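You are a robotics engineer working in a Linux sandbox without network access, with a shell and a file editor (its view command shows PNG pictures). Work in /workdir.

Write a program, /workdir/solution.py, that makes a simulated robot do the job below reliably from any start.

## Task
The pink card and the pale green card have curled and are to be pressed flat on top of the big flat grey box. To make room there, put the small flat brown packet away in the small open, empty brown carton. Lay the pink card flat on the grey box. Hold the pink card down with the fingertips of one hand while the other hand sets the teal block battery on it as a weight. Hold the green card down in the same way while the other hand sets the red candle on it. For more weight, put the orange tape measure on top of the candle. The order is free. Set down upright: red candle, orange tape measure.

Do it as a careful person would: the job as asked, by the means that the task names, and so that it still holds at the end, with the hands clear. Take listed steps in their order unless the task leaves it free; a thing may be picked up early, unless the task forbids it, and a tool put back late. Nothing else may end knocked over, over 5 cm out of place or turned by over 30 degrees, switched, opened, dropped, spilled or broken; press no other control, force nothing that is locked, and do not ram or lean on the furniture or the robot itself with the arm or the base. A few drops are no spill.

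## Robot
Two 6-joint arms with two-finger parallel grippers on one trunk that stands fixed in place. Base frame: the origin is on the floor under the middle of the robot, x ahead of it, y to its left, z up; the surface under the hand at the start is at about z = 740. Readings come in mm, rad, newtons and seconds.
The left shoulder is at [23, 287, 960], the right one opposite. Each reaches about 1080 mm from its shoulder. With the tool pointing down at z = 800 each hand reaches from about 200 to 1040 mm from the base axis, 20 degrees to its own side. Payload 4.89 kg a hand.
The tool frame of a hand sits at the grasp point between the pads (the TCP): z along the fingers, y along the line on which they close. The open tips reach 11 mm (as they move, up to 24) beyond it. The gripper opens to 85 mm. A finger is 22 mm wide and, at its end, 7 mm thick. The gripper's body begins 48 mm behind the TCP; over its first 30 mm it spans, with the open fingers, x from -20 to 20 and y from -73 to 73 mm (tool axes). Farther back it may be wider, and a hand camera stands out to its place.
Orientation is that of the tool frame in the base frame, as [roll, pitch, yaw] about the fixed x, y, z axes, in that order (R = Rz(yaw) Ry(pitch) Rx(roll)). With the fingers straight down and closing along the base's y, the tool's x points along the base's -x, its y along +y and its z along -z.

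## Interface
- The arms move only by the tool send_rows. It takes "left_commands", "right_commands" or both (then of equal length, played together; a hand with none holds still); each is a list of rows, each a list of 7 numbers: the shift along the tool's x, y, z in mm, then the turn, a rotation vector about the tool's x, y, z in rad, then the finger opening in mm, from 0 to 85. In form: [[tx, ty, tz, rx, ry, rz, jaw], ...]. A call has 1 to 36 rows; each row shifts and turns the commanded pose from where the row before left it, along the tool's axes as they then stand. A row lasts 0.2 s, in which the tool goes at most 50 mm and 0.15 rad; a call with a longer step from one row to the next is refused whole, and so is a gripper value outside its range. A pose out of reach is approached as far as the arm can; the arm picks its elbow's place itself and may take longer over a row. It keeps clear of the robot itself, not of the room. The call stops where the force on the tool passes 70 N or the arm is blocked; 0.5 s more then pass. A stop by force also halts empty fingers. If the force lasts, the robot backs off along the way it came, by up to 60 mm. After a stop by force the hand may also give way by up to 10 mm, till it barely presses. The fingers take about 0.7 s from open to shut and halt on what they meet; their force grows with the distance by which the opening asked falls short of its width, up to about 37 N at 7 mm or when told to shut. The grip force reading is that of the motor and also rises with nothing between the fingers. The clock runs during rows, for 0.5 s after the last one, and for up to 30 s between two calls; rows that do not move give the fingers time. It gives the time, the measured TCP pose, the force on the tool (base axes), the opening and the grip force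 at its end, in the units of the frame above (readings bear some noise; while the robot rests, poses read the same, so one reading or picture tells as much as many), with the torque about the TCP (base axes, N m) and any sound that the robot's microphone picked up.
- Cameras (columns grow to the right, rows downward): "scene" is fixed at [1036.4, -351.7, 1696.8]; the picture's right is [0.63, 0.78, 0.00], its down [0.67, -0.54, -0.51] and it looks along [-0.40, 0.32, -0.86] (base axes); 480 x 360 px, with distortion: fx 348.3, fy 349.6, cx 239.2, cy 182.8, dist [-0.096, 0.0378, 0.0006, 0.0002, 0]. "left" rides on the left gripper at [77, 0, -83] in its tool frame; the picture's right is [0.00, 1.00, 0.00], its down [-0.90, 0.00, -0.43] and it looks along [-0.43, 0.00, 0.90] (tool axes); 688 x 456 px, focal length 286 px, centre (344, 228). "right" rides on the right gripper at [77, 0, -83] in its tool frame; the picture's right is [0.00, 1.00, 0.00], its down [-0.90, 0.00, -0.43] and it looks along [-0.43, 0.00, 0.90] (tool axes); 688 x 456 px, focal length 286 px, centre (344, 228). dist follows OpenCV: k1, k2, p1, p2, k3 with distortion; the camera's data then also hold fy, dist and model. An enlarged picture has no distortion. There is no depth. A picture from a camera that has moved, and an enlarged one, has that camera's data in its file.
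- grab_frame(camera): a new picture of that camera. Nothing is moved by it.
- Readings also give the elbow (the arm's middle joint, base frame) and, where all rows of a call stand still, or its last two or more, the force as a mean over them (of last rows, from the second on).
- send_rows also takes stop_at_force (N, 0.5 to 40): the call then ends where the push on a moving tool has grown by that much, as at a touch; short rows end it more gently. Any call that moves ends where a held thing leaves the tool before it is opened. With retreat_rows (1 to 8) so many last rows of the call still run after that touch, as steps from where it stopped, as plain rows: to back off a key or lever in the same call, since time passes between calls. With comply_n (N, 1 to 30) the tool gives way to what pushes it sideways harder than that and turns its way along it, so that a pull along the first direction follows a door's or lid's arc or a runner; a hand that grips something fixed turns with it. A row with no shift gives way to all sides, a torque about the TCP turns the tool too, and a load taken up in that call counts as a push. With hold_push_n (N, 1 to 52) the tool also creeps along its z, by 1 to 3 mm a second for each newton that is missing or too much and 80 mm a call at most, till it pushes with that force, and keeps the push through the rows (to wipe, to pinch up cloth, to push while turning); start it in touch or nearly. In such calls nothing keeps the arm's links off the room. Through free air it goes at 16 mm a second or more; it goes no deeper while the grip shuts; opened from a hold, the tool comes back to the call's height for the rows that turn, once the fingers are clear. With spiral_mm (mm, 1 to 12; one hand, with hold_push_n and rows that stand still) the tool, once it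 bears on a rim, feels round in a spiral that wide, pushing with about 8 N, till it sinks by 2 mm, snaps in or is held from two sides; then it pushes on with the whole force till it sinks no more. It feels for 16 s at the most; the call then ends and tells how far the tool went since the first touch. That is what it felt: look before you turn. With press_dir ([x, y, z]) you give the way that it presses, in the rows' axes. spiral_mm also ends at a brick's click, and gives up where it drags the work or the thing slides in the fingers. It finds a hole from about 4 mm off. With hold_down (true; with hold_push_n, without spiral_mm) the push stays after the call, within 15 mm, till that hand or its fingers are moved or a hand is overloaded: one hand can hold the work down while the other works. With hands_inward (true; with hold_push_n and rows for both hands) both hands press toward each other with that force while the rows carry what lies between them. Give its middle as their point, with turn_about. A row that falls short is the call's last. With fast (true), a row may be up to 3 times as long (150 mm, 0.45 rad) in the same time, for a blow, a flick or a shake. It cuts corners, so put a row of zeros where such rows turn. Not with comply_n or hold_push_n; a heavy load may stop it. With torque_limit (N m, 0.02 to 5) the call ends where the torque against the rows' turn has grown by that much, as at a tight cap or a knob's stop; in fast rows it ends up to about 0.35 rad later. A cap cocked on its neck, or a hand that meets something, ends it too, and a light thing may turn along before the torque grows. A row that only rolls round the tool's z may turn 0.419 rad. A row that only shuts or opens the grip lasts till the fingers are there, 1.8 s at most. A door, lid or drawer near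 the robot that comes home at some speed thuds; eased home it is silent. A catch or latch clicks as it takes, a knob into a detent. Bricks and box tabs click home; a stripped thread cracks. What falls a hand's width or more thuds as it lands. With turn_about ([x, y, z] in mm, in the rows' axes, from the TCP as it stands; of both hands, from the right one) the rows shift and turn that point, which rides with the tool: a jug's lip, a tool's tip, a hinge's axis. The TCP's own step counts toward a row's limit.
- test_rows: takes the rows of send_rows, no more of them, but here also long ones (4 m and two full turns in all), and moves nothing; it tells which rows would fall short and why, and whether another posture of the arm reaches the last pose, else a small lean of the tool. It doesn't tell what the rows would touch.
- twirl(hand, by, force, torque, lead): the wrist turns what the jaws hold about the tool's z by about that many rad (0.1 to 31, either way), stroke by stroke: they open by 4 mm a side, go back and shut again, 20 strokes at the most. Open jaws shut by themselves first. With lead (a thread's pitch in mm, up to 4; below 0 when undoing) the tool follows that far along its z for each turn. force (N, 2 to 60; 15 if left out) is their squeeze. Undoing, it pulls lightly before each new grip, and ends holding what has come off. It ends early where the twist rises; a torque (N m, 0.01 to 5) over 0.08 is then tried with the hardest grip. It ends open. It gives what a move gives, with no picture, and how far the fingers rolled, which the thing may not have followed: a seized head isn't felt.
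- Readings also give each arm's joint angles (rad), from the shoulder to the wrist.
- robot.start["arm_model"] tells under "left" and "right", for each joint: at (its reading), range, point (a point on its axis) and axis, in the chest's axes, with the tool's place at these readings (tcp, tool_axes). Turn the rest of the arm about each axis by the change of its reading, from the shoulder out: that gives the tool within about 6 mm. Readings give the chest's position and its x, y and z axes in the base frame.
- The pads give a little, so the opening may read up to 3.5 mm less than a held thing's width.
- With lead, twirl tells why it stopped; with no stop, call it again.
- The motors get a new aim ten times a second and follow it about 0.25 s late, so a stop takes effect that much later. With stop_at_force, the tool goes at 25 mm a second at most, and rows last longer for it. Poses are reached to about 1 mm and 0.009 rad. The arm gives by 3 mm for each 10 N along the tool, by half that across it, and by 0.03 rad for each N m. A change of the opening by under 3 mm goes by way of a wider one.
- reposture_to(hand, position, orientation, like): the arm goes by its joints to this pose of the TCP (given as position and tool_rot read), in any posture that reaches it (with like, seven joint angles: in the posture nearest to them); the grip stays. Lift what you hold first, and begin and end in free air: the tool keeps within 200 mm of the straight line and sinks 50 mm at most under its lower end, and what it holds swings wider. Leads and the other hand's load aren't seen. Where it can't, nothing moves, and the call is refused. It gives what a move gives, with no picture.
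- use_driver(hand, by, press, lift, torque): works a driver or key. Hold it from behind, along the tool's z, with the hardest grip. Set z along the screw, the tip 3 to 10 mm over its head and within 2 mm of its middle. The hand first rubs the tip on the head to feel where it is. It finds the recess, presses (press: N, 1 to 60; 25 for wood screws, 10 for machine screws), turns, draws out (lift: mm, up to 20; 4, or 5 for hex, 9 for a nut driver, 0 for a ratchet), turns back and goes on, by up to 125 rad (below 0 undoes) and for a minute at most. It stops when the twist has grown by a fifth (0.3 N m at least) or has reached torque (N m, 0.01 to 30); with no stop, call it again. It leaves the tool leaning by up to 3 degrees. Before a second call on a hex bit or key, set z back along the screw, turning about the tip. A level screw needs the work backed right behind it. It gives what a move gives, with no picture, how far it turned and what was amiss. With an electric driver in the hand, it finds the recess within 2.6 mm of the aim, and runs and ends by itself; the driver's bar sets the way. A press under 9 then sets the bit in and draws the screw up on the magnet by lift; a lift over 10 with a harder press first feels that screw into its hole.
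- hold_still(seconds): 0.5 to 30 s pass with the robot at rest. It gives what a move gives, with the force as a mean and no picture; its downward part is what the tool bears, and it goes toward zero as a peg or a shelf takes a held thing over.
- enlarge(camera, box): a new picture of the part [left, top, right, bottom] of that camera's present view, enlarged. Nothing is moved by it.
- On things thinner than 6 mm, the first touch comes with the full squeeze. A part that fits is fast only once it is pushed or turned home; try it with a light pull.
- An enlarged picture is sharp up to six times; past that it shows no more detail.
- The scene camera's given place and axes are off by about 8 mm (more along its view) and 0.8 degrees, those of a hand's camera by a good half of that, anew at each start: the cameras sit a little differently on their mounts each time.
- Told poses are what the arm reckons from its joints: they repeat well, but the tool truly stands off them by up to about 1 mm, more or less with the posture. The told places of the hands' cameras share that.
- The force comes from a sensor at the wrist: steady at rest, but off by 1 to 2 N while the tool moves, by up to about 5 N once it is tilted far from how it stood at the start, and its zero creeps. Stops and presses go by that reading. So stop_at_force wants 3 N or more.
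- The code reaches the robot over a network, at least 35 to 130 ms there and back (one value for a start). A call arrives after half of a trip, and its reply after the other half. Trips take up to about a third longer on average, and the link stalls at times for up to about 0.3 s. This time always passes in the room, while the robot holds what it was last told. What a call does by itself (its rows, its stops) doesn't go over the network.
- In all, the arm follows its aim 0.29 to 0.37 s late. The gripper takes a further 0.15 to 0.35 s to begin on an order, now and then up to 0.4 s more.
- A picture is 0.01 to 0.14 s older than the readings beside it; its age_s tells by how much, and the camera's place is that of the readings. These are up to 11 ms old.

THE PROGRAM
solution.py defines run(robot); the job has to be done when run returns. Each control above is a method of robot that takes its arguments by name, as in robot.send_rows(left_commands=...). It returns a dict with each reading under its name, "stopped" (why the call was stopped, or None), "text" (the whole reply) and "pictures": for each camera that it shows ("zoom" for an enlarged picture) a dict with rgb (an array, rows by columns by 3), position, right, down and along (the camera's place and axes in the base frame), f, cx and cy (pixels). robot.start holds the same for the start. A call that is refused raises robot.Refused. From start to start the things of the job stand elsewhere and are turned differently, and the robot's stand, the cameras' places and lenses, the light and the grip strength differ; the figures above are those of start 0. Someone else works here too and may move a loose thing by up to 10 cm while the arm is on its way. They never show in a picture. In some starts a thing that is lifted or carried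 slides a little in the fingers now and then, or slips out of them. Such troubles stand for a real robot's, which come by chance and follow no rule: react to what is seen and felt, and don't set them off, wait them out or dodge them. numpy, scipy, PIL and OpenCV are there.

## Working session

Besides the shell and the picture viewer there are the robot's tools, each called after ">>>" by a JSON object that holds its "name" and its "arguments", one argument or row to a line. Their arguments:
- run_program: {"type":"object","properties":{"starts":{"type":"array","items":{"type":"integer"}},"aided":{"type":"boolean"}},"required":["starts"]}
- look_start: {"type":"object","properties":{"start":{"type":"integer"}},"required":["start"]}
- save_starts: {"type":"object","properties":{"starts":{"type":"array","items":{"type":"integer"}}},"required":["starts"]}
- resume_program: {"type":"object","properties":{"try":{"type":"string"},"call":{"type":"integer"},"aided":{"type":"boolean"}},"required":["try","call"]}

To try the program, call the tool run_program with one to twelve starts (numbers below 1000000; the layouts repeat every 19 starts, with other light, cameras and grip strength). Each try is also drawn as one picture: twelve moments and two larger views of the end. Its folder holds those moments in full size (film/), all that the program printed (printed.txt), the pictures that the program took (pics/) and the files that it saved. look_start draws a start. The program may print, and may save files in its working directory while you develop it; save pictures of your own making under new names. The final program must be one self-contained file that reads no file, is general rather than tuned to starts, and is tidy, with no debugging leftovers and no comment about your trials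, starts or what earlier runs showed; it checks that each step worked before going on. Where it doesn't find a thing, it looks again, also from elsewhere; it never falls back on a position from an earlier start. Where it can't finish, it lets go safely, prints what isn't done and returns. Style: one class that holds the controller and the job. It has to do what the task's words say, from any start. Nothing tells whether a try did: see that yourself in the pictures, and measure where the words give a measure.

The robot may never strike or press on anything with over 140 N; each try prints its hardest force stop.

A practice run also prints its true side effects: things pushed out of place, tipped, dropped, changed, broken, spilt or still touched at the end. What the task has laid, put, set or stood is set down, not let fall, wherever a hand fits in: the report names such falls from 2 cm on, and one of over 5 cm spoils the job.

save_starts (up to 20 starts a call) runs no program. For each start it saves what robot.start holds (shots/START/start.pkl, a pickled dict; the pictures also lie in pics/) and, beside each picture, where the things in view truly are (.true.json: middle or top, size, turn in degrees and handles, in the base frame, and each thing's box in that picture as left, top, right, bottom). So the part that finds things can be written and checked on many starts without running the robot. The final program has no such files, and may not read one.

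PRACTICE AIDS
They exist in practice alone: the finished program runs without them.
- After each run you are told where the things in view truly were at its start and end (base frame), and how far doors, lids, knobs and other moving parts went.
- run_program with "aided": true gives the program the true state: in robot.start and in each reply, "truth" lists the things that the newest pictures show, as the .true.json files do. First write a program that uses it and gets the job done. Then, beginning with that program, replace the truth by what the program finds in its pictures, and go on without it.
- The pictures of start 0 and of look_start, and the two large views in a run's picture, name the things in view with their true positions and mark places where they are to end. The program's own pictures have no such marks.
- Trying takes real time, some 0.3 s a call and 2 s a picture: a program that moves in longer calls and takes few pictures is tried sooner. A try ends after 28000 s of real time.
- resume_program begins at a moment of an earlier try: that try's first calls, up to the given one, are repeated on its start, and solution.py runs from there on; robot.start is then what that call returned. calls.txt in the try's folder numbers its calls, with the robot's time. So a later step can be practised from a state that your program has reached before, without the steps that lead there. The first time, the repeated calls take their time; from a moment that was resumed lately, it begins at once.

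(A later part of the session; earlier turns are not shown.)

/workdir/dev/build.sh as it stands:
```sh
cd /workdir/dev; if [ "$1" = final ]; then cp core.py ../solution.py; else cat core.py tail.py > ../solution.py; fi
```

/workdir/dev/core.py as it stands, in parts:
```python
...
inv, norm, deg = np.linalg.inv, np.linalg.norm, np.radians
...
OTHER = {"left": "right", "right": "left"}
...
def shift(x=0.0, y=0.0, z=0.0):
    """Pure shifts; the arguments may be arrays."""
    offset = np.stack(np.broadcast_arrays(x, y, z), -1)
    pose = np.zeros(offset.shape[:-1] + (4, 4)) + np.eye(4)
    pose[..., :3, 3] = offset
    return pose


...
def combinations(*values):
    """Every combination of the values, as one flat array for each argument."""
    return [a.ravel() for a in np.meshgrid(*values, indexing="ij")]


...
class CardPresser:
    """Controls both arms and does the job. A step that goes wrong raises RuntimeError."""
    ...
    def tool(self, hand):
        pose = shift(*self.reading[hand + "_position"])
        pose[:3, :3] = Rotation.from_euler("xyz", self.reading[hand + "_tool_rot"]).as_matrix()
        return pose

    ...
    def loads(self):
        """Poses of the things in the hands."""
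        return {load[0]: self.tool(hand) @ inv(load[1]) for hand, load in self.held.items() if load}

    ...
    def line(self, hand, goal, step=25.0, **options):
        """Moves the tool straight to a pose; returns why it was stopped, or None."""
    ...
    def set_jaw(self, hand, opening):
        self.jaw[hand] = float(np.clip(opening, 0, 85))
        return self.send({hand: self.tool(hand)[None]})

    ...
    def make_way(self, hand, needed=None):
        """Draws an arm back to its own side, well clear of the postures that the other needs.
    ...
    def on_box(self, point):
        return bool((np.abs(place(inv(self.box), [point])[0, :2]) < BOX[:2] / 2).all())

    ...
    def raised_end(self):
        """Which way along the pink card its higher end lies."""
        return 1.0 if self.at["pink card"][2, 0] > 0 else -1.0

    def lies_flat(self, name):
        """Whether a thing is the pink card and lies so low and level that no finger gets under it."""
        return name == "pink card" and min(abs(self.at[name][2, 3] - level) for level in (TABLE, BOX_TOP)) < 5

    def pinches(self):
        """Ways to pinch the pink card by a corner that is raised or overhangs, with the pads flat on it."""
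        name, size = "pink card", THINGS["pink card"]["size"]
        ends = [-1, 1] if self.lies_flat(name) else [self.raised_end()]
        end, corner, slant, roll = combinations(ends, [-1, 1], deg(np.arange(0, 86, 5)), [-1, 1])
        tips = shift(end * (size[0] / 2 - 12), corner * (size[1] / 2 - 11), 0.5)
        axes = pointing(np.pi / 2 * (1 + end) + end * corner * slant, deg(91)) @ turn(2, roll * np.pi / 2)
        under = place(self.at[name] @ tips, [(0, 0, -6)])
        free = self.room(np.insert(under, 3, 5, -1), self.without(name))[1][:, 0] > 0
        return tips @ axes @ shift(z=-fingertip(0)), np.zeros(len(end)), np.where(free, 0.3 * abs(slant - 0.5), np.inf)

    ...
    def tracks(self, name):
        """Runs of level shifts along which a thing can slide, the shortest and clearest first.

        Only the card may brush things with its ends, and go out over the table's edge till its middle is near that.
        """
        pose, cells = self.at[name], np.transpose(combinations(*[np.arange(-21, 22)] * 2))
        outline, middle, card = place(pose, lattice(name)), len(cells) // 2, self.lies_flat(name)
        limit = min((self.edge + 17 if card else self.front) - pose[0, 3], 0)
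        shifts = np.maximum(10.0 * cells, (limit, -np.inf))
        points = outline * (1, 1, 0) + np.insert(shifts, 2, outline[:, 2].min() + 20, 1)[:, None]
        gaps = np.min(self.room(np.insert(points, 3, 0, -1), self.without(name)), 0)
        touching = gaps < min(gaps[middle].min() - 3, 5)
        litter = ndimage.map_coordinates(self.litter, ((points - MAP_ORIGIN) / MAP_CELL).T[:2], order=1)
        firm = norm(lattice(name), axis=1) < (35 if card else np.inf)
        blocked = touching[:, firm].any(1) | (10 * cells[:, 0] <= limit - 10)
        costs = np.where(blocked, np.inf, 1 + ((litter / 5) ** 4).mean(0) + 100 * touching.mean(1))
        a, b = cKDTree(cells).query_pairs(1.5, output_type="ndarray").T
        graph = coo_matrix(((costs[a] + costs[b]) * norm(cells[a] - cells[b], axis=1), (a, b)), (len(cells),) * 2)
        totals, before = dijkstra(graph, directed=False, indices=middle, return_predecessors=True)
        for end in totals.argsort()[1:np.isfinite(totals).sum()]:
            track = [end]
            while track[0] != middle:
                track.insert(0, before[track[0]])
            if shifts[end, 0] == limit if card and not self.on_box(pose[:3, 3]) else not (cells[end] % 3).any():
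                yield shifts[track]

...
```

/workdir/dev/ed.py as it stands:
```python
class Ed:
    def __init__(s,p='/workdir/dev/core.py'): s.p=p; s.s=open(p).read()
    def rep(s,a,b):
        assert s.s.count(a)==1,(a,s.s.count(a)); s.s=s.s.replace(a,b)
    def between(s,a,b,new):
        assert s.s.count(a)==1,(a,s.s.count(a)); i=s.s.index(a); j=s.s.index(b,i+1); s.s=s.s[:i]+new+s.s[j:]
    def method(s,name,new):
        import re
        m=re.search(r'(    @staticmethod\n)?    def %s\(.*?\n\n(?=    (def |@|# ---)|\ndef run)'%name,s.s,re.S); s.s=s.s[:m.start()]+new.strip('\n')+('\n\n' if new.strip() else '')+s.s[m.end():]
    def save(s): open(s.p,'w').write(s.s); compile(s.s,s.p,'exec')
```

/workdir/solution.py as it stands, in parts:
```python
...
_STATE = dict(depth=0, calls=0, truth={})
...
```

View /workdir/dev/a.png

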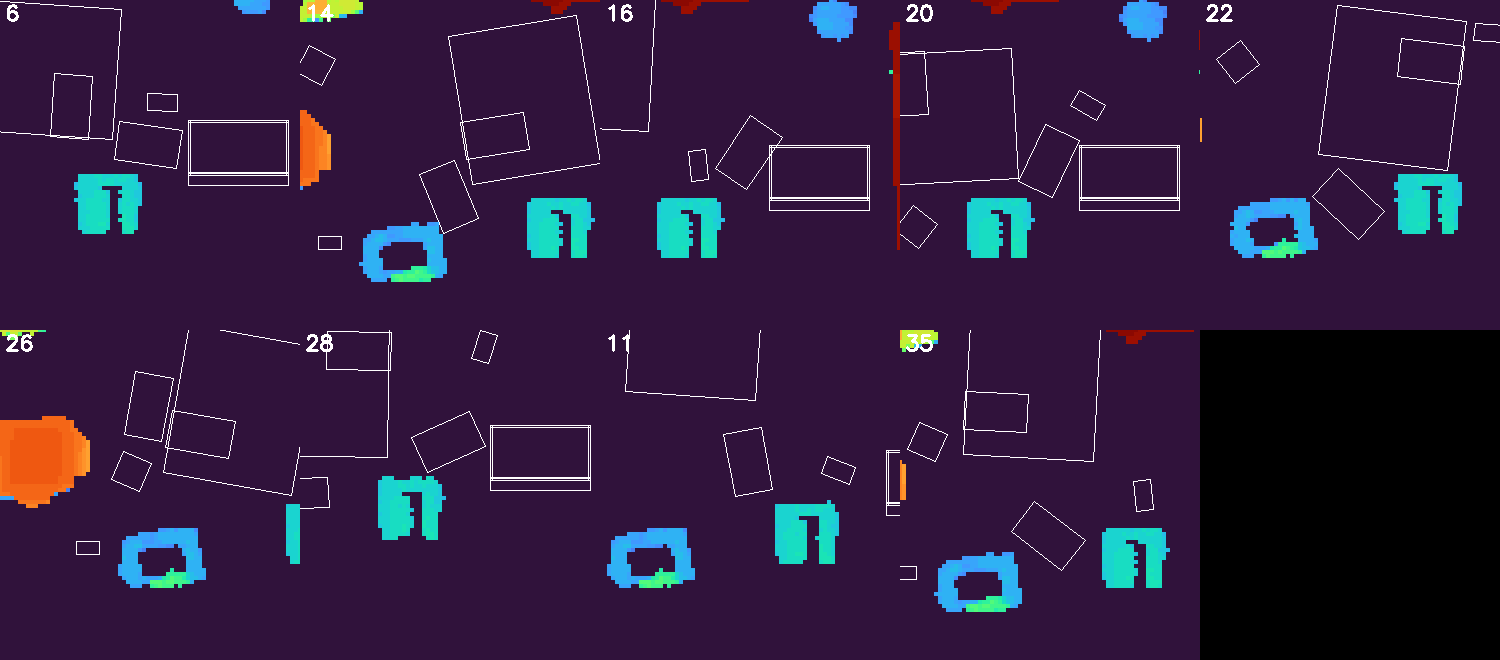

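```bash
cd /workdir/dev; python3 - <<'E'
from ed import *
e=Ed()
e.rep("np.arange(-21, 22)","np.arange(-30, 31)")
e.rep('''        ends = [-1, 1] if self.lies_flat(name) else [self.raised_end()]
        end, corner, slant, roll = combinations(ends, [-1, 1], deg(np.arange(0, 86, 5)), [-1, 1])
''','''        ends, wider = ([-1, 1], 35) if self.lies_flat(name) else ([self.raised_end()], 0)
        end, corner, slant, roll = combinations(ends, [-1, 1], deg(np.arange(-wider, 81 + wider, 5)), [-1, 1])
''')
e.save()
E
export OMP_NUM_THREADS=1; (timeout 570 python3 mc3.py 0 6 14 16 20 22 26 28 11 35 40 42 44 46 48 50 > o1.txt 2>&1 & timeout 570 python3 mc3.py 0 $(seq 41 2 71) > o2.txt 2>&1; wait; cat o1.txt o2.txt)
```

```text
6 edge327 [131. -79.] y82 OK cpu7 (6, 'tin') L(t0 y0) Drag[-222. -230.] R(t63 y82) R(t66 y101) []
14 edge277 [ 78. 222.] y23 OK cpu7 (38, 'tin') R(t0 y0 F) Drag[-169. -170.] R(t63 y-87) R(t58 y-101) []
16 edge277 [ 165. -118.] y-34 OK cpu14 (24, 'tin') R(t30 y-45 F cu) Drag[-256.  -20.] L(t63 y-74 F) L(t66 y-13 F) []
20 edge277 [149. -98.] y154 OK cpu14 (32, 'tin') L(t15 y-90 cu) Drag[-240.  -30.] L(t63 y-76 F) L(t66 y-47 F) []
22 edge327 [ 13. 161.] y-133 OK cpu5 (54, 'tin') L(t0 y0) Drag[-104.  -20.] R(t63 y72 F) R(t58 y63 F) []
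26 edge327 [268. 339.] y170 FAIL cpu3 (48, 'sew')  ['there is no clear way to do the next step']
28 edge377 [147. -75.] y-66 OK cpu5 (37, 'tin') R(t15 y-60 cu) Drag[-238.  -70.] L(t63 y-66 F) L(t66 y-1 F) []
11 edge327 [157. 117.] y10 OK cpu14 (43, 'tin') L(t15 y-135) Drag[-248.    0.] R(t63 y70 F) R(t66 y41 F) []
35 edge277 [ 59. 173.] y52 OK cpu8 (36, 'tin') R(t0 y0) Drag[-150.  -30.] R(t63 y82 F) R(t66 y42 F) []
40 edge377 [139. -94.] y23 OK cpu17 (26, 'tin') R(t15 y-75 cu) Drag[-230.  -30.] L(t63 y-62 F) L(t66 y-25 F) []
42 edge277 [-42. 153.] y-60 OK cpu9 (45, 'tin') R(t15 y15) Drag[ -49. -130.] L(t63 y-80 F) L(t66 y-52 F) []
44 edge327 [ 62. 174.] y-34 OK cpu8 (51, 'tin') R(t0 y0) Drag[-153.  -30.] R(t63 y76 F) R(t58 y61 F) []
46 edge327 [ 77. 232.] y28 OK cpu5 (68, 'tin') L(t15 y120 cu) Drag[-168.  -70.] L(t63 y-87) L(t58 y-89) []
48 edge377 [-50. 107.] y33 OK cpu6 (50, 'sew') L(t30 y-30) Drag[-41.   0.] R(t63 y58 F) R(t58 y53 F) []
50 edge327 [ 13. 151.] y28 OK cpu7 (47, 'sew') R(t0 y0) Drag[-104.    0.] R(t63 y63 F) R(t66 y56 F) []
41 edge327 [114. 269.] y15 OK cpu5 (34, 'tow') L(t15 y-60 cu) Drag[-205. -100.] R(t63 y85 F) R(t66 y63 F) []
43 edge427 [100. 117.] y102 OK cpu7 (42, 'tin') R(t15 y-45) Drag[-191.    0.] L(t63 y-48 F) L(t66 y-33 F) []
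45 edge327 [ -5. 125.] y27 OK cpu7 (48, 'sew') L(t0 y0) Drag[-86.  -0.] R(t63 y62 F) R(t66 y55 F) []
47 edge377 [132. -58.] y49 OK cpu5 (16, 'tin') R(t15 y-75 cu) Drag[-223.  -90.] R(t63 y84) R(t66 y124) []
49 edge327 [111. 113.] y-134 OK cpu7 (44, 'tin') R(t0 y0) Drag[-202.   30.] R(t63 y66 F) R(t66 y61 F) []
51 edge527 [359. -76.] y-170 FAIL cpu3 (85, 'tow')  ['there is no clear way to do the next step']
53 edge327 [ 29. 154.] y16 OK cpu8 (49, 'tin') L(t15 y150 cu) Drag[-120.    0.] R(t63 y71 F) R(t66 y60 F) []
55 edge327 [-32. 140.] y103 OK cpu25 (44, 'sew') R(t0 y0) Drag[-59.  10.] L(t63 y-82 F) L(t58 y-62 F) []
57 edge377 [101. 147.] y-95 OK cpu6 (36, 'sew') R(t0 y0) Drag[-192.   -0.] R(t63 y60 F) R(t66 y62 F) []
59 edge377 [ -45. -145.] y-85 OK cpu5 (56, 'tow') R(t0 y0) Drag[-46.  -0.] L(t63 y-55 F) L(t66 y-30 F) []
61 edge277 [   2. -146.] y-77 OK cpu13 (31, 'tin') R(t15 y15 F) Drag[-93.   0.] L(t63 y-77 F) L(t58 y-47 F) []
63 edge327 [  71. -131.] y68 OK cpu5 (31, 'tow') R(t45 y0 F) Drag[-162.  -40.] R(t63 y93) R(t66 y126) []
65 edge327 [190. 273.] y98 OK cpu8 (7, 'sew') L(t30 y-45) Drag[-281.  290.] L(t63 y-42) L(t66 y-69) []
67 edge377 [-81. 116.] y-43 OK cpu4 (50, 'tin') L(t63 y72) L(t58 y83) []
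69 edge327 [-26. 145.] y24 OK cpu6 (51, 'tin') R(t0 y0) Drag[-65.   0.] R(t63 y64 F) R(t66 y61 F) []
71 edge277 [177. 272.] y-82 OK cpu15 (30, 'tin') R(t15 y30 F cu D1.7) Drag[-268. -240.] R(t30 y-45 F) Drag[ -0. -30.] R(t63 y-82) R(t58 y-111) []
```

```bash
cd /workdir/dev; cp core.py core_v8.py; cat > harness_card.py <<'E'


_pick = CardPresser.pick
def _pick2(c, name, *a, **k):
    hand = _pick(c, name, *a, **k)
    if name == 'pink card' and not _STATE.get('dropped'):
        _STATE['dropped'] = 1
        c0 = c.origin[name][:3, 3]; key = (int(round((c0[0] - 385) / 50)), int(round(c0[1] / 50)))
        spot = SPOTS[key]
        goal = {'green': c.at['green card'][:2, 3] + (-40, 0)}.get(spot) if isinstance(spot, str) else c0[:2] + spot
        now = c.loads()[name][:2, 3]
        c.make_way(OTHER[hand]); c.line(hand, shift(z=25.0) @ c.tool(hand))
        c.line(hand, shift(*goal - now) @ c.tool(hand), 15.0)
        print('let go at', c.loads()[name][:3, 3].round())
        c.at[name], c.held[hand] = shift(*goal, 831 if c.on_box((*goal, 0)) else 741), None
        c.set_jaw(hand, 30); c.line(hand, c.tool(hand) @ shift(z=-30.0), 10.0)
        raise RuntimeError('harness: card let go')
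    return hand
CardPresser.pick = _pick2
_due = CardPresser.due
CardPresser.due = lambda c, n: n == 'pink card' and _due(c, n)
CardPresser.inspect = lambda c: None
E
bash build.sh; cat harness_card.py >> ../solution.py; cat >> ../solution.py <<'E'
SPOTS = {(0, -3): (10, -130), (2, -1): (0, 140), (1, -1): 'green', (3, -2): (20, 140), (2, -3): (125, -60), (1, -2): (20, -125)}
E
python3 -c "import ast;ast.parse(open('../solution.py').read())"
```

```text
(no output)
```

>>> {"name": "run_program", "arguments": {
  "starts": [1,2,3,5,9,12]
}}

```text
start 1: the program ran to its end; ended at 380 s after 161 calls; force stops 0; side effects: none; picture: runs/018_start1/film.png
truly, at the start (base frame, mm): flat packet middle [624.0, -90.0, 839.0], turned 3.0 degrees; small brown carton inside top [510.0, -410.0, 744.0], turned 0.0 degrees; index card middle [385.0, -150.0, 852.0], turned 0.0 degrees; box of napkin rings middle [621.0, -30.0, 785.0], turned 93.0 degrees; teal nine volt battery middle [373.0, 322.0, 748.0], turned -176.0 degrees; green index card middle [688.0, 35.0, 830.0], turned 3.0 degrees; red pillar candle middle [402.0, 18.0, 775.0], turned -39.0 degrees; orange tape measure middle [645.0, -326.0, 774.0], turned 150.0 degrees; small brown carton left flap middle [446.0, -410.0, 885.0], turned to 100.1 degrees (shut 0.0, open 150.0); sewing machine hand wheel middle [565.0, 341.0, 980.0], turned to -0.0 degrees (shut 0.0, open 360.0); sewing machine winder spindle middle [540.0, 404.0, 1046.0], turned to -0.0 degrees (shut 0.0, open 360.0); sewing machine bobbin winder middle [540.0, 412.0, 1043.0], slid to 0.0 (shut 0.0, open 12.0); small brown carton middle [510.0, -410.0, 790.0], turned 0.0 degrees; sewing machine stitch dial middle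 [487.0, 423.0, 980.0], turned to 0.0 degrees (shut 0.0, open 144.0); recipe tin lid middle [395.0, -150.0, 843.0], turned to -0.0 degrees (shut 0.0, open 100.0); sewing machine reverse button middle [497.0, 381.0, 875.0], slid to -0.0 (shut 0.0, open 3.0)
truly, at the end (base frame, mm): flat packet middle [624.0, -90.0, 839.0], turned 3.0 degrees; small brown carton inside top [510.0, -411.0, 744.0], turned 0.0 degrees; index card middle [561.0, 24.0, 831.0], turned 103.0 degrees; box of napkin rings middle [621.0, -30.0, 785.0], turned 93.0 degrees; teal nine volt battery middle [373.0, 322.0, 748.0], turned -176.0 degrees; green index card middle [688.0, 35.0, 830.0], turned 3.0 degrees; red pillar candle middle [402.0, 18.0, 775.0], turned -39.0 degrees; orange tape measure middle [645.0, -326.0, 774.0], turned 150.0 degrees; sewing machine bobbin winder middle [540.0, 412.0, 1043.0], slid to 0.0 (shut 0.0, open 12.0); small brown carton left flap middle [445.0, -411.0, 885.0], turned to 100.3 degrees (shut 0.0, open 150.0); sewing machine hand wheel middle [565.0, 341.0, 980.0], turned to -0.0 degrees (shut 0.0, open 360.0); recipe tin lid middle [395.0, -150.0, 843.0], turned to -0.0 degrees (shut 0.0, open 100.0); computer tower power button middle [367.0, -666.0, 920.0], slid to -0.0 (shut 0.0, open 3.0); small brown carton middle [510.0, -411.0, 790.0], turned 0.0 degrees; sewing machine middle [544.0, 546.0, 908.0], turned -86.0 degrees; recipe tin middle [400.0, -150.0, 790.0], turned -90.0 degrees
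truly, parts that move: small brown carton left flap turns from 0 (shut) to 150 (open) degrees: 100.1 at the start, 100.1 to 100.3 on the way, 100.3 at the end; sewing machine hand wheel turns from 0 (shut) to 360 (open) degrees: -0 at the start, -0 to -0 on the way, -0 at the end; sewing machine winder spindle turns from 0 (shut) to 360 (open) degrees: -0 at the start, -0 to -0 on the way, -0 at the end; sewing machine bobbin winder slides from 0 (shut) to 12 (open) mm: 0 at the start, 0 to 0 on the way, 0 at the end; sewing machine stitch dial turns from 0 (shut) to 144 (open) degrees: 0 at the start, 0 to 0 on the way, 0 at the end; recipe tin lid turns from 0 (shut) to 100 (open) degrees: -0 at the start, -0 to -0 on the way, -0 at the end; sewing machine reverse button slides from 0 (shut) to 3 (open) mm: -0 at the start, -0 to -0 on the way, -0 at the end; computer tower disc tray slides from 0 (shut) to 140 (open) mm: 0 at the start, 0 to 0 on the way, 0 at the end
let go at [ 395. -279.  933.]
harness: card let go
the right arm did not arrive: it fell short
the left arm did not arrive: it fell short
Not in place: packet, battery, candle, tape measure

start 2: the program ran to its end; ended at 383 s after 266 calls; force stops 0; side effects: sale card on the floor; sale card was dropped, not set down; picture: runs/018_start2/film.png
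truly, at the start (base frame, mm): flat packet middle [670.0, 50.0, 839.0], turned -90.0 degrees; small brown carton inside top [610.0, -310.0, 744.0], turned 0.0 degrees; index card middle [485.0, -50.0, 852.0], turned 0.0 degrees; box of napkin rings middle [730.0, 50.0, 785.0], turned 0.0 degrees; teal nine volt battery middle [470.0, 410.0, 748.0], turned -90.0 degrees; green index card middle [792.0, -20.0, 830.0], turned -90.0 degrees; red pillar candle middle [714.0, 233.0, 775.0], turned -158.0 degrees; orange tape measure middle [866.0, -197.0, 774.0], turned 66.0 degrees; small brown carton left flap middle [546.0, -310.0, 885.0], turned to 100.1 degrees (shut 0.0, open 150.0); sewing machine winder spindle middle [640.0, 504.0, 1046.0], turned to -0.0 degrees (shut 0.0, open 360.0); sewing machine hand wheel middle [665.0, 441.0, 980.0], turned to -0.0 degrees (shut 0.0, open 360.0); sewing machine bobbin winder middle [640.0, 512.0, 1043.0], slid to 0.0 (shut 0.0, open 12.0); small brown carton middle [610.0, -310.0, 790.0], turned 0.0 degrees; sewing machine stitch dial middle [587.0, 523.0, 980.0], turned to 0.0 degrees (shut 0.0, open 144.0); computer tower middle [677.0, -562.0, 928.0], turned -89.0 degrees; sewing machine reverse button middle [597.0, 481.0, 875.0], slid to -0.0 (shut 0.0, open 3.0)
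truly, at the end (base frame, mm): flat packet middle [670.0, 50.0, 839.0], turned -90.0 degrees; small brown carton inside top [610.0, -310.0, 744.0], turned 0.0 degrees; index card middle [256.0, 50.0, 1.0], turned 170.0 degrees; box of napkin rings middle [730.0, 50.0, 785.0], turned 0.0 degrees; teal nine volt battery middle [470.0, 410.0, 748.0], turned -90.0 degrees; green index card middle [792.0, -20.0, 830.0], turned -90.0 degrees; red pillar candle middle [714.0, 233.0, 775.0], turned -158.0 degrees; orange tape measure middle [866.0, -197.0, 774.0], turned 66.0 degrees; computer tower disc tray middle [526.0, -565.0, 1064.0], slid to 0.0 (shut 0.0, open 140.0); computer tower eject button middle [469.0, -621.0, 1042.0], slid to -0.0 (shut 0.0, open 3.0); sewing machine winder spindle middle [640.0, 504.0, 1046.0], turned to -0.0 degrees (shut 0.0, open 360.0); sewing machine bobbin winder middle [640.0, 512.0, 1043.0], slid to 0.0 (shut 0.0, open 12.0); sewing machine stitch dial middle [587.0, 523.0, 980.0], turned to 0.0 degrees (shut 0.0, open 144.0); sewing machine hand wheel middle [665.0, 441.0, 980.0], turned to -0.0 degrees (shut 0.0, open 360.0); computer tower power button middle [467.0, -566.0, 920.0], slid to -0.0 (shut 0.0, open 3.0); computer tower middle [677.0, -562.0, 928.0], turned -89.0 degrees
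truly, parts that move: small brown carton left flap turns from 0 (shut) to 150 (open) degrees: 100.1 at the start, 100.1 to 100.1 on the way, 100.1 at the end; sewing machine winder spindle turns from 0 (shut) to 360 (open) degrees: -0 at the start, -0 to -0 on the way, -0 at the end; sewing machine hand wheel turns from 0 (shut) to 360 (open) degrees: -0 at the start, -0 to -0 on the way, -0 at the end; sewing machine bobbin winder slides from 0 (shut) to 12 (open) mm: 0 at the start, 0 to 0 on the way, 0 at the end; sewing machine stitch dial turns from 0 (shut) to 144 (open) degrees: 0 at the start, 0 to 0 on the way, 0 at the end; sewing machine reverse button slides from 0 (shut) to 3 (open) mm: -0 at the start, -0 to -0 on the way, -0 at the end; small white box front flap turns from 0 (shut) to 150 (open) degrees: 92 at the start, 92 to 92 on the way, 92 at the end; computer tower disc tray slides from 0 (shut) to 140 (open) mm: 0 at the start, 0 to 0 on the way, 0 at the end
let go at [486.  89. 934.]
harness: card let go
the pink card slipped out of the fingers
the pink card cannot be found
the pink card cannot be found
the pink card cannot be found
the pink card cannot be found
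Not in place: packet, pink card, battery, candle, tape measure

start 3: the program ran to its end; ended at 351 s after 195 calls; force stops 0; side effects: none; picture: runs/018_start3/film.png
truly, at the start (base frame, mm): flat packet middle [620.0, 31.0, 839.0], turned -97.0 degrees; small brown carton inside top [560.0, -310.0, 744.0], turned 0.0 degrees; index card middle [435.0, -50.0, 852.0], turned 0.0 degrees; box of napkin rings middle [680.0, 23.0, 785.0], turned -7.0 degrees; teal nine volt battery middle [432.0, 429.0, 748.0], turned -2.0 degrees; green index card middle [733.0, -54.0, 830.0], turned -97.0 degrees; red pillar candle middle [732.0, 332.0, 775.0], turned -51.0 degrees; orange tape measure middle [790.0, -171.0, 774.0], turned 176.0 degrees; sewing machine hand wheel middle [615.0, 441.0, 980.0], turned to -0.0 degrees (shut 0.0, open 360.0); small white box front flap middle [350.0, 259.0, 864.0], turned to 92.0 degrees (shut 0.0, open 150.0); sewing machine winder spindle middle [590.0, 504.0, 1046.0], turned to -0.0 degrees (shut 0.0, open 360.0); sewing machine bobbin winder middle [590.0, 512.0, 1043.0], slid to 0.0 (shut 0.0, open 12.0); sewing machine stitch dial middle [537.0, 523.0, 980.0], turned to 0.0 degrees (shut 0.0, open 144.0); sewing machine reverse button middle [547.0, 481.0, 875.0], slid to -0.0 (shut 0.0, open 3.0); small white box middle [395.0, 265.0, 782.0], turned -82.0 degrees; small brown carton left flap middle [496.0, -310.0, 885.0], turned to 100.1 degrees (shut 0.0, open 150.0)
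truly, at the end (base frame, mm): flat packet middle [620.0, 31.0, 839.0], turned -97.0 degrees; small brown carton inside top [560.0, -310.0, 744.0], turned 0.0 degrees; index card middle [701.0, -53.0, 840.0], turned 1.0 degrees; box of napkin rings middle [680.0, 23.0, 785.0], turned -7.0 degrees; teal nine volt battery middle [432.0, 429.0, 748.0], turned -2.0 degrees; green index card middle [733.0, -54.0, 830.0], turned -97.0 degrees; red pillar candle middle [732.0, 332.0, 775.0], turned -51.0 degrees; orange tape measure middle [790.0, -171.0, 774.0], turned 176.0 degrees; sewing machine winder spindle middle [590.0, 504.0, 1046.0], turned to -0.0 degrees (shut 0.0, open 360.0); sewing machine bobbin winder middle [590.0, 512.0, 1043.0], slid to 0.0 (shut 0.0, open 12.0); sewing machine hand wheel middle [615.0, 441.0, 980.0], turned to -0.0 degrees (shut 0.0, open 360.0); computer tower middle [627.0, -562.0, 928.0], turned -89.0 degrees; small brown carton left flap middle [496.0, -310.0, 885.0], turned to 100.1 degrees (shut 0.0, open 150.0); sewing machine middle [594.0, 646.0, 908.0], turned -86.0 degrees; sewing machine power switch middle [572.0, 445.0, 825.0], slid to 0.0 (shut 0.0, open 14.0)
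truly, parts that move: sewing machine hand wheel turns from 0 (shut) to 360 (open) degrees: -0 at the start, -0 to -0 on the way, -0 at the end; small white box front flap turns from 0 (shut) to 150 (open) degrees: 92 at the start, 92 to 92 on the way, 92 at the end; sewing machine winder spindle turns from 0 (shut) to 360 (open) degrees: -0 at the start, -0 to -0 on the way, -0 at the end; sewing machine bobbin winder slides from 0 (shut) to 12 (open) mm: 0 at the start, 0 to 0 on the way, 0 at the end; sewing machine stitch dial turns from 0 (shut) to 144 (open) degrees: 0 at the start, 0 to 0 on the way, 0 at the end; sewing machine reverse button slides from 0 (shut) to 3 (open) mm: -0 at the start, -0 to -0 on the way, -0 at the end; small brown carton left flap turns from 0 (shut) to 150 (open) degrees: 100.1 at the start, 100.1 to 100.1 on the way, 100.1 at the end; recipe tin lid turns from 0 (shut) to 100 (open) degrees: -0 at the start, -0 to -0 on the way, -0 at the end
let go at [693. -50. 934.]
harness: card let go
there is no clear way to do the next step
there is no clear way to do the next step
Not in place: packet, battery, candle, tape measure

start 5: the program ran to its end; ended at 259 s after 113 calls; force stops 0; side effects: none; picture: runs/018_start5/film.png
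truly, at the start (base frame, mm): flat packet middle [836.0, -5.0, 839.0], turned 177.0 degrees; small brown carton inside top [660.0, -360.0, 744.0], turned 0.0 degrees; index card middle [535.0, -100.0, 852.0], turned 0.0 degrees; box of napkin rings middle [833.0, -65.0, 785.0], turned -93.0 degrees; teal nine volt battery middle [522.0, 442.0, 748.0], turned -169.0 degrees; green index card middle [760.0, -124.0, 830.0], turned 177.0 degrees; red pillar candle middle [645.0, 254.0, 775.0], turned -129.0 degrees; orange tape measure middle [780.0, -284.0, 774.0], turned -173.0 degrees; sewing machine hand wheel middle [715.0, 391.0, 980.0], turned to -0.0 degrees (shut 0.0, open 360.0); sewing machine winder spindle middle [690.0, 454.0, 1046.0], turned to -0.0 degrees (shut 0.0, open 360.0); sewing machine bobbin winder middle [690.0, 462.0, 1043.0], slid to 0.0 (shut 0.0, open 12.0); small brown carton left flap middle [596.0, -360.0, 885.0], turned to 100.1 degrees (shut 0.0, open 150.0); sewing machine stitch dial middle [637.0, 473.0, 980.0], turned to 0.0 degrees (shut 0.0, open 144.0); sewing machine reverse button middle [647.0, 431.0, 875.0], slid to -0.0 (shut 0.0, open 3.0); sewing machine power switch middle [672.0, 395.0, 825.0], slid to 0.0 (shut 0.0, open 14.0); sewing machine start and stop button middle [644.0, 476.0, 875.0], slid to -0.0 (shut 0.0, open 3.0)
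truly, at the end (base frame, mm): flat packet middle [836.0, -5.0, 839.0], turned 177.0 degrees; small brown carton inside top [660.0, -360.0, 744.0], turned 0.0 degrees; index card middle [888.0, -123.0, 831.0], turned -86.0 degrees; box of napkin rings middle [833.0, -65.0, 785.0], turned -93.0 degrees; teal nine volt battery middle [522.0, 442.0, 748.0], turned -169.0 degrees; green index card middle [760.0, -124.0, 830.0], turned 177.0 degrees; red pillar candle middle [645.0, 254.0, 775.0], turned -129.0 degrees; orange tape measure middle [780.0, -284.0, 774.0], turned -173.0 degrees; sewing machine winder spindle middle [690.0, 454.0, 1046.0], turned to -0.0 degrees (shut 0.0, open 360.0); sewing machine bobbin winder middle [690.0, 462.0, 1043.0], slid to 0.0 (shut 0.0, open 12.0); computer tower disc tray middle [576.0, -615.0, 1064.0], slid to 0.0 (shut 0.0, open 140.0); sewing machine hand wheel middle [715.0, 391.0, 980.0], turned to -0.0 degrees (shut 0.0, open 360.0); computer tower power button middle [517.0, -616.0, 920.0], slid to -0.0 (shut 0.0, open 3.0); small brown carton left flap middle [596.0, -360.0, 885.0], turned to 100.1 degrees (shut 0.0, open 150.0); sewing machine middle [694.0, 596.0, 908.0], turned -86.0 degrees
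truly, parts that move: sewing machine hand wheel turns from 0 (shut) to 360 (open) degrees: -0 at the start, -0 to -0 on the way, -0 at the end; sewing machine winder spindle turns from 0 (shut) to 360 (open) degrees: -0 at the start, -0 to -0 on the way, -0 at the end; sewing machine bobbin winder slides from 0 (shut) to 12 (open) mm: 0 at the start, 0 to 0 on the way, 0 at the end; small brown carton left flap turns from 0 (shut) to 150 (open) degrees: 100.1 at the start, 100.1 to 100.1 on the way, 100.1 at the end; sewing machine stitch dial turns from 0 (shut) to 144 (open) degrees: 0 at the start, 0 to 0 on the way, 0 at the end; sewing machine reverse button slides from 0 (shut) to 3 (open) mm: -0 at the start, -0 to -0 on the way, -0 at the end; sewing machine power switch slides from 0 (shut) to 14 (open) mm: 0 at the start, 0 to 0 on the way, 0 at the end; sewing machine start and stop button slides from 0 (shut) to 3 (open) mm: -0 at the start, -0 to -0 on the way, -0 at the end
let go at [555.  38. 934.]
harness: card let go
Not in place: packet, battery, candle, tape measure

start 9: the program ran to its end; ended at 327 s after 153 calls; force stops 0; side effects: parts carton left was changed; picture: runs/018_start9/film.png
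truly, at the start (base frame, mm): flat packet middle [693.0, 25.0, 839.0], turned -91.0 degrees; small brown carton inside top [610.0, -410.0, 744.0], turned 0.0 degrees; index card middle [485.0, -150.0, 852.0], turned 0.0 degrees; box of napkin rings middle [753.0, 25.0, 785.0], turned -1.0 degrees; teal nine volt battery middle [470.0, 310.0, 748.0], turned -90.0 degrees; green index card middle [814.0, -46.0, 830.0], turned -91.0 degrees; red pillar candle middle [530.0, 45.0, 775.0], turned 2.0 degrees; orange tape measure middle [822.0, -297.0, 774.0], turned 72.0 degrees; sewing machine hand wheel middle [665.0, 341.0, 980.0], turned to -0.0 degrees (shut 0.0, open 360.0); sewing machine winder spindle middle [640.0, 404.0, 1046.0], turned to -0.0 degrees (shut 0.0, open 360.0); sewing machine bobbin winder middle [640.0, 412.0, 1043.0], slid to 0.0 (shut 0.0, open 12.0); small brown carton left flap middle [546.0, -410.0, 885.0], turned to 100.1 degrees (shut 0.0, open 150.0); small white box front flap middle [400.0, 159.0, 864.0], turned to 92.0 degrees (shut 0.0, open 150.0); sewing machine stitch dial middle [587.0, 423.0, 980.0], turned to 0.0 degrees (shut 0.0, open 144.0); recipe tin lid middle [495.0, -150.0, 843.0], turned to -0.0 degrees (shut 0.0, open 100.0); sewing machine reverse button middle [597.0, 381.0, 875.0], slid to -0.0 (shut 0.0, open 3.0)
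truly, at the end (base frame, mm): flat packet middle [693.0, 25.0, 839.0], turned -91.0 degrees; index card middle [811.0, 91.0, 831.0], turned -7.0 degrees; box of napkin rings middle [753.0, 25.0, 785.0], turned -1.0 degrees; teal nine volt battery middle [470.0, 310.0, 748.0], turned -90.0 degrees; green index card middle [814.0, -46.0, 830.0], turned -91.0 degrees; red pillar candle middle [530.0, 45.0, 775.0], turned 2.0 degrees; orange tape measure middle [822.0, -297.0, 774.0], turned 72.0 degrees; sewing machine winder spindle middle [640.0, 404.0, 1046.0], turned to -0.0 degrees (shut 0.0, open 360.0); sewing machine bobbin winder middle [640.0, 412.0, 1043.0], slid to 0.0 (shut 0.0, open 12.0); computer tower disc tray middle [560.0, -703.0, 1064.0], slid to 0.0 (shut 0.0, open 140.0); sewing machine hand wheel middle [665.0, 341.0, 980.0], turned to -0.0 degrees (shut 0.0, open 360.0); computer tower eject button middle [507.0, -763.0, 1042.0], slid to -0.0 (shut 0.0, open 3.0); small brown carton left flap middle [555.0, -455.0, 883.0], turned to 65.8 degrees (shut 0.0, open 150.0); computer tower power button middle [501.0, -708.0, 920.0], slid to -0.0 (shut 0.0, open 3.0); sewing machine middle [644.0, 546.0, 908.0], turned -86.0 degrees
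truly, parts that move: sewing machine hand wheel turns from 0 (shut) to 360 (open) degrees: -0 at the start, -0 to -0 on the way, -0 at the end; sewing machine winder spindle turns from 0 (shut) to 360 (open) degrees: -0 at the start, -0 to -0 on the way, -0 at the end; sewing machine bobbin winder slides from 0 (shut) to 12 (open) mm: 0 at the start, 0 to 0 on the way, 0 at the end; small brown carton left flap turns from 0 (shut) to 150 (open) degrees: 100.1 at the start, 65.8 to 100.1 on the way, 65.8 at the end; small white box front flap turns from 0 (shut) to 150 (open) degrees: 92 at the start, 92 to 92 on the way, 92 at the end; sewing machine stitch dial turns from 0 (shut) to 144 (open) degrees: 0 at the start, 0 to 0 on the way, 0 at the end; recipe tin lid turns from 0 (shut) to 100 (open) degrees: -0 at the start, -0 to -0 on the way, -0 at the end; sewing machine reverse button slides from 0 (shut) to 3 (open) mm: -0 at the start, -0 to -0 on the way, -0 at the end
let go at [ 607. -209.  930.]
harness: card let go
there is no clear way to do the next step
Not in place: packet, battery, candle, tape measure

start 12: the program ran to its end; ended at 124 s after 63 calls; force stops 0; side effects: none; picture: runs/018_start12/film.png
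truly, at the start (base frame, mm): flat packet middle [662.0, 76.0, 839.0], turned -174.0 degrees; small brown carton inside top [560.0, -360.0, 744.0], turned 0.0 degrees; index card middle [435.0, -100.0, 852.0], turned 0.0 degrees; box of napkin rings middle [668.0, 16.0, 785.0], turned -84.0 degrees; teal nine volt battery middle [420.0, 360.0, 748.0], turned -90.0 degrees; green index card middle [605.0, -53.0, 830.0], turned -174.0 degrees; red pillar candle middle [769.0, 356.0, 775.0], turned 140.0 degrees; orange tape measure middle [566.0, -199.0, 774.0], turned -162.0 degrees; sewing machine hand wheel middle [615.0, 391.0, 980.0], turned to -0.0 degrees (shut 0.0, open 360.0); sewing machine winder spindle middle [590.0, 454.0, 1046.0], turned to -0.0 degrees (shut 0.0, open 360.0); sewing machine bobbin winder middle [590.0, 462.0, 1043.0], slid to 0.0 (shut 0.0, open 12.0); sewing machine stitch dial middle [537.0, 473.0, 980.0], turned to 0.0 degrees (shut 0.0, open 144.0); small brown carton left flap middle [496.0, -360.0, 885.0], turned to 100.1 degrees (shut 0.0, open 150.0); sewing machine reverse button middle [547.0, 431.0, 875.0], slid to -0.0 (shut 0.0, open 3.0); sewing machine power switch middle [572.0, 395.0, 825.0], slid to 0.0 (shut 0.0, open 14.0); recipe tin lid middle [445.0, -100.0, 843.0], turned to -0.0 degrees (shut 0.0, open 100.0)
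truly, at the end (base frame, mm): flat packet middle [662.0, 76.0, 839.0], turned -174.0 degrees; small brown carton inside top [560.0, -360.0, 744.0], turned 0.0 degrees; index card middle [732.0, -29.0, 831.0], turned 100.0 degrees; box of napkin rings middle [668.0, 16.0, 785.0], turned -84.0 degrees; teal nine volt battery middle [420.0, 360.0, 748.0], turned -90.0 degrees; green index card middle [605.0, -53.0, 830.0], turned -174.0 degrees; red pillar candle middle [769.0, 356.0, 775.0], turned 140.0 degrees; orange tape measure middle [566.0, -199.0, 774.0], turned -162.0 degrees; sewing machine winder spindle middle [590.0, 454.0, 1046.0], turned to -0.0 degrees (shut 0.0, open 360.0); sewing machine bobbin winder middle [590.0, 462.0, 1043.0], slid to 0.0 (shut 0.0, open 12.0); computer tower disc tray middle [476.0, -615.0, 1064.0], slid to 0.0 (shut 0.0, open 140.0); sewing machine stitch dial middle [537.0, 473.0, 980.0], turned to 0.0 degrees (shut 0.0, open 144.0); computer tower eject button middle [419.0, -671.0, 1042.0], slid to -0.0 (shut 0.0, open 3.0); sewing machine hand wheel middle [615.0, 391.0, 980.0], turned to -0.0 degrees (shut 0.0, open 360.0); computer tower power button middle [417.0, -616.0, 920.0], slid to -0.0 (shut 0.0, open 3.0); small brown carton left flap middle [496.0, -360.0, 885.0], turned to 100.1 degrees (shut 0.0, open 150.0)
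truly, parts that move: sewing machine hand wheel turns from 0 (shut) to 360 (open) degrees: -0 at the start, -0 to -0 on the way, -0 at the end; sewing machine winder spindle turns from 0 (shut) to 360 (open) degrees: -0 at the start, -0 to -0 on the way, -0 at the end; sewing machine bobbin winder slides from 0 (shut) to 12 (open) mm: 0 at the start, 0 to 0 on the way, 0 at the end; sewing machine stitch dial turns from 0 (shut) to 144 (open) degrees: 0 at the start, 0 to 0 on the way, 0 at the end; small brown carton left flap turns from 0 (shut) to 150 (open) degrees: 100.1 at the start, 100.1 to 100.1 on the way, 100.1 at the end; sewing machine reverse button slides from 0 (shut) to 3 (open) mm: -0 at the start, -0 to -0 on the way, -0 at the end; sewing machine power switch slides from 0 (shut) to 14 (open) mm: 0 at the start, 0 to 0 on the way, 0 at the end; recipe tin lid turns from 0 (shut) to 100 (open) degrees: -0 at the start, -0 to -0 on the way, -0 at the end
the right arm did not arrive: it fell short
Not in place: packet, battery, candle, tape measure
```

```bash
cd /workdir; ls; ls dev; wc -l dev/core.py; ls -d */ tries/* 2>/dev/null | tail -30
```

```text
dev
pics
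runs
shots
solution.py
start0
C0.pkl
C1.pkl
C9.pkl
M1.pkl
M11.pkl
M13.pkl
M14.pkl
M16.pkl
M8.pkl
P11.pkl
P13.pkl
P14.pkl
P8.pkl
V11.pkl
V13.pkl
V14.pkl
V8.pkl
a.png
all.sh
b.png
b1.py
b2.py
best.py
build.sh
c1.py
c2.py
c3.py
cal.py
carry.py
carry2.py
carry3.py
cases.pkl
cases.py
clouds
cmp.py
col.py
core.py
core_v1.py
core_v2.py
core_v3.py
core_v4.py
core_v5.py
core_v6.py
core_v7.py
core_v8.py
d1.py
e1.py
e10.py
e11.py
e2.py
e3.py
e4.py
e5.py
e6.py
e7.py
e8.py
e9.py
ed.py
edge.py
explore2.py
f1.py
f2.py
f3.py
f4.py
f5.py
f6.py
fake.py
fp.py
grasps.pkl
h0.04.txt
h0.3.txt
hands0.png
hands1.png
hands2.png
hands3.png
harness_card.py
lab.pkl
lab.py
lab2.py
lab3.py
lab4.py
lean.py
lg.sh
low.py
low82.pkl
low84.pkl
low93.pkl
mc.py
mc0.pkl
mc1.pkl
mc2.py
mc3.py
mc3d.py
mkclouds.py
mkraw.py
o1.txt
o2.txt
off.py
p1.py
p2.py
probe.py
pv.py
q82.py
q82b.py
q82c.py
q89.py
ql.py
r12.py
r45.py
r45b.py
r46.py
r46b.py
r49.py
r65.py
r70.py
raw_005_start0.pkl
raw_005_start9.pkl
raw_006_start1.pkl
raw_006_start11.pkl
raw_006_start13.pkl
raw_006_start2.pkl
raw_006_start3.pkl
raw_006_start4.pkl
raw_006_start5.pkl
raw_006_start8.pkl
rect.py
resume.py
scenes0.png
scenes1.png
self.pkl
sheet.py
sol_v0.py
spk.py
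spk2.py
st.py
st1.py
st2.py
st3.py
st4.py
t1.py
t10.py
t11.py
t12.py
t13.py
t14.py
t15.py
t16.py
t17.py
t18.py
t19.py
t2.py
t3.py
t4.py
t5.py
t6.py
t7.py
t8.py
t9.py
tail.py
truth.py
v1.py
v2.py
v3.py
v4.py
v5.py
v6.py
v7.py
why.py
1816 dev/core.py
dev/
pics/
runs/
shots/
start0/
```

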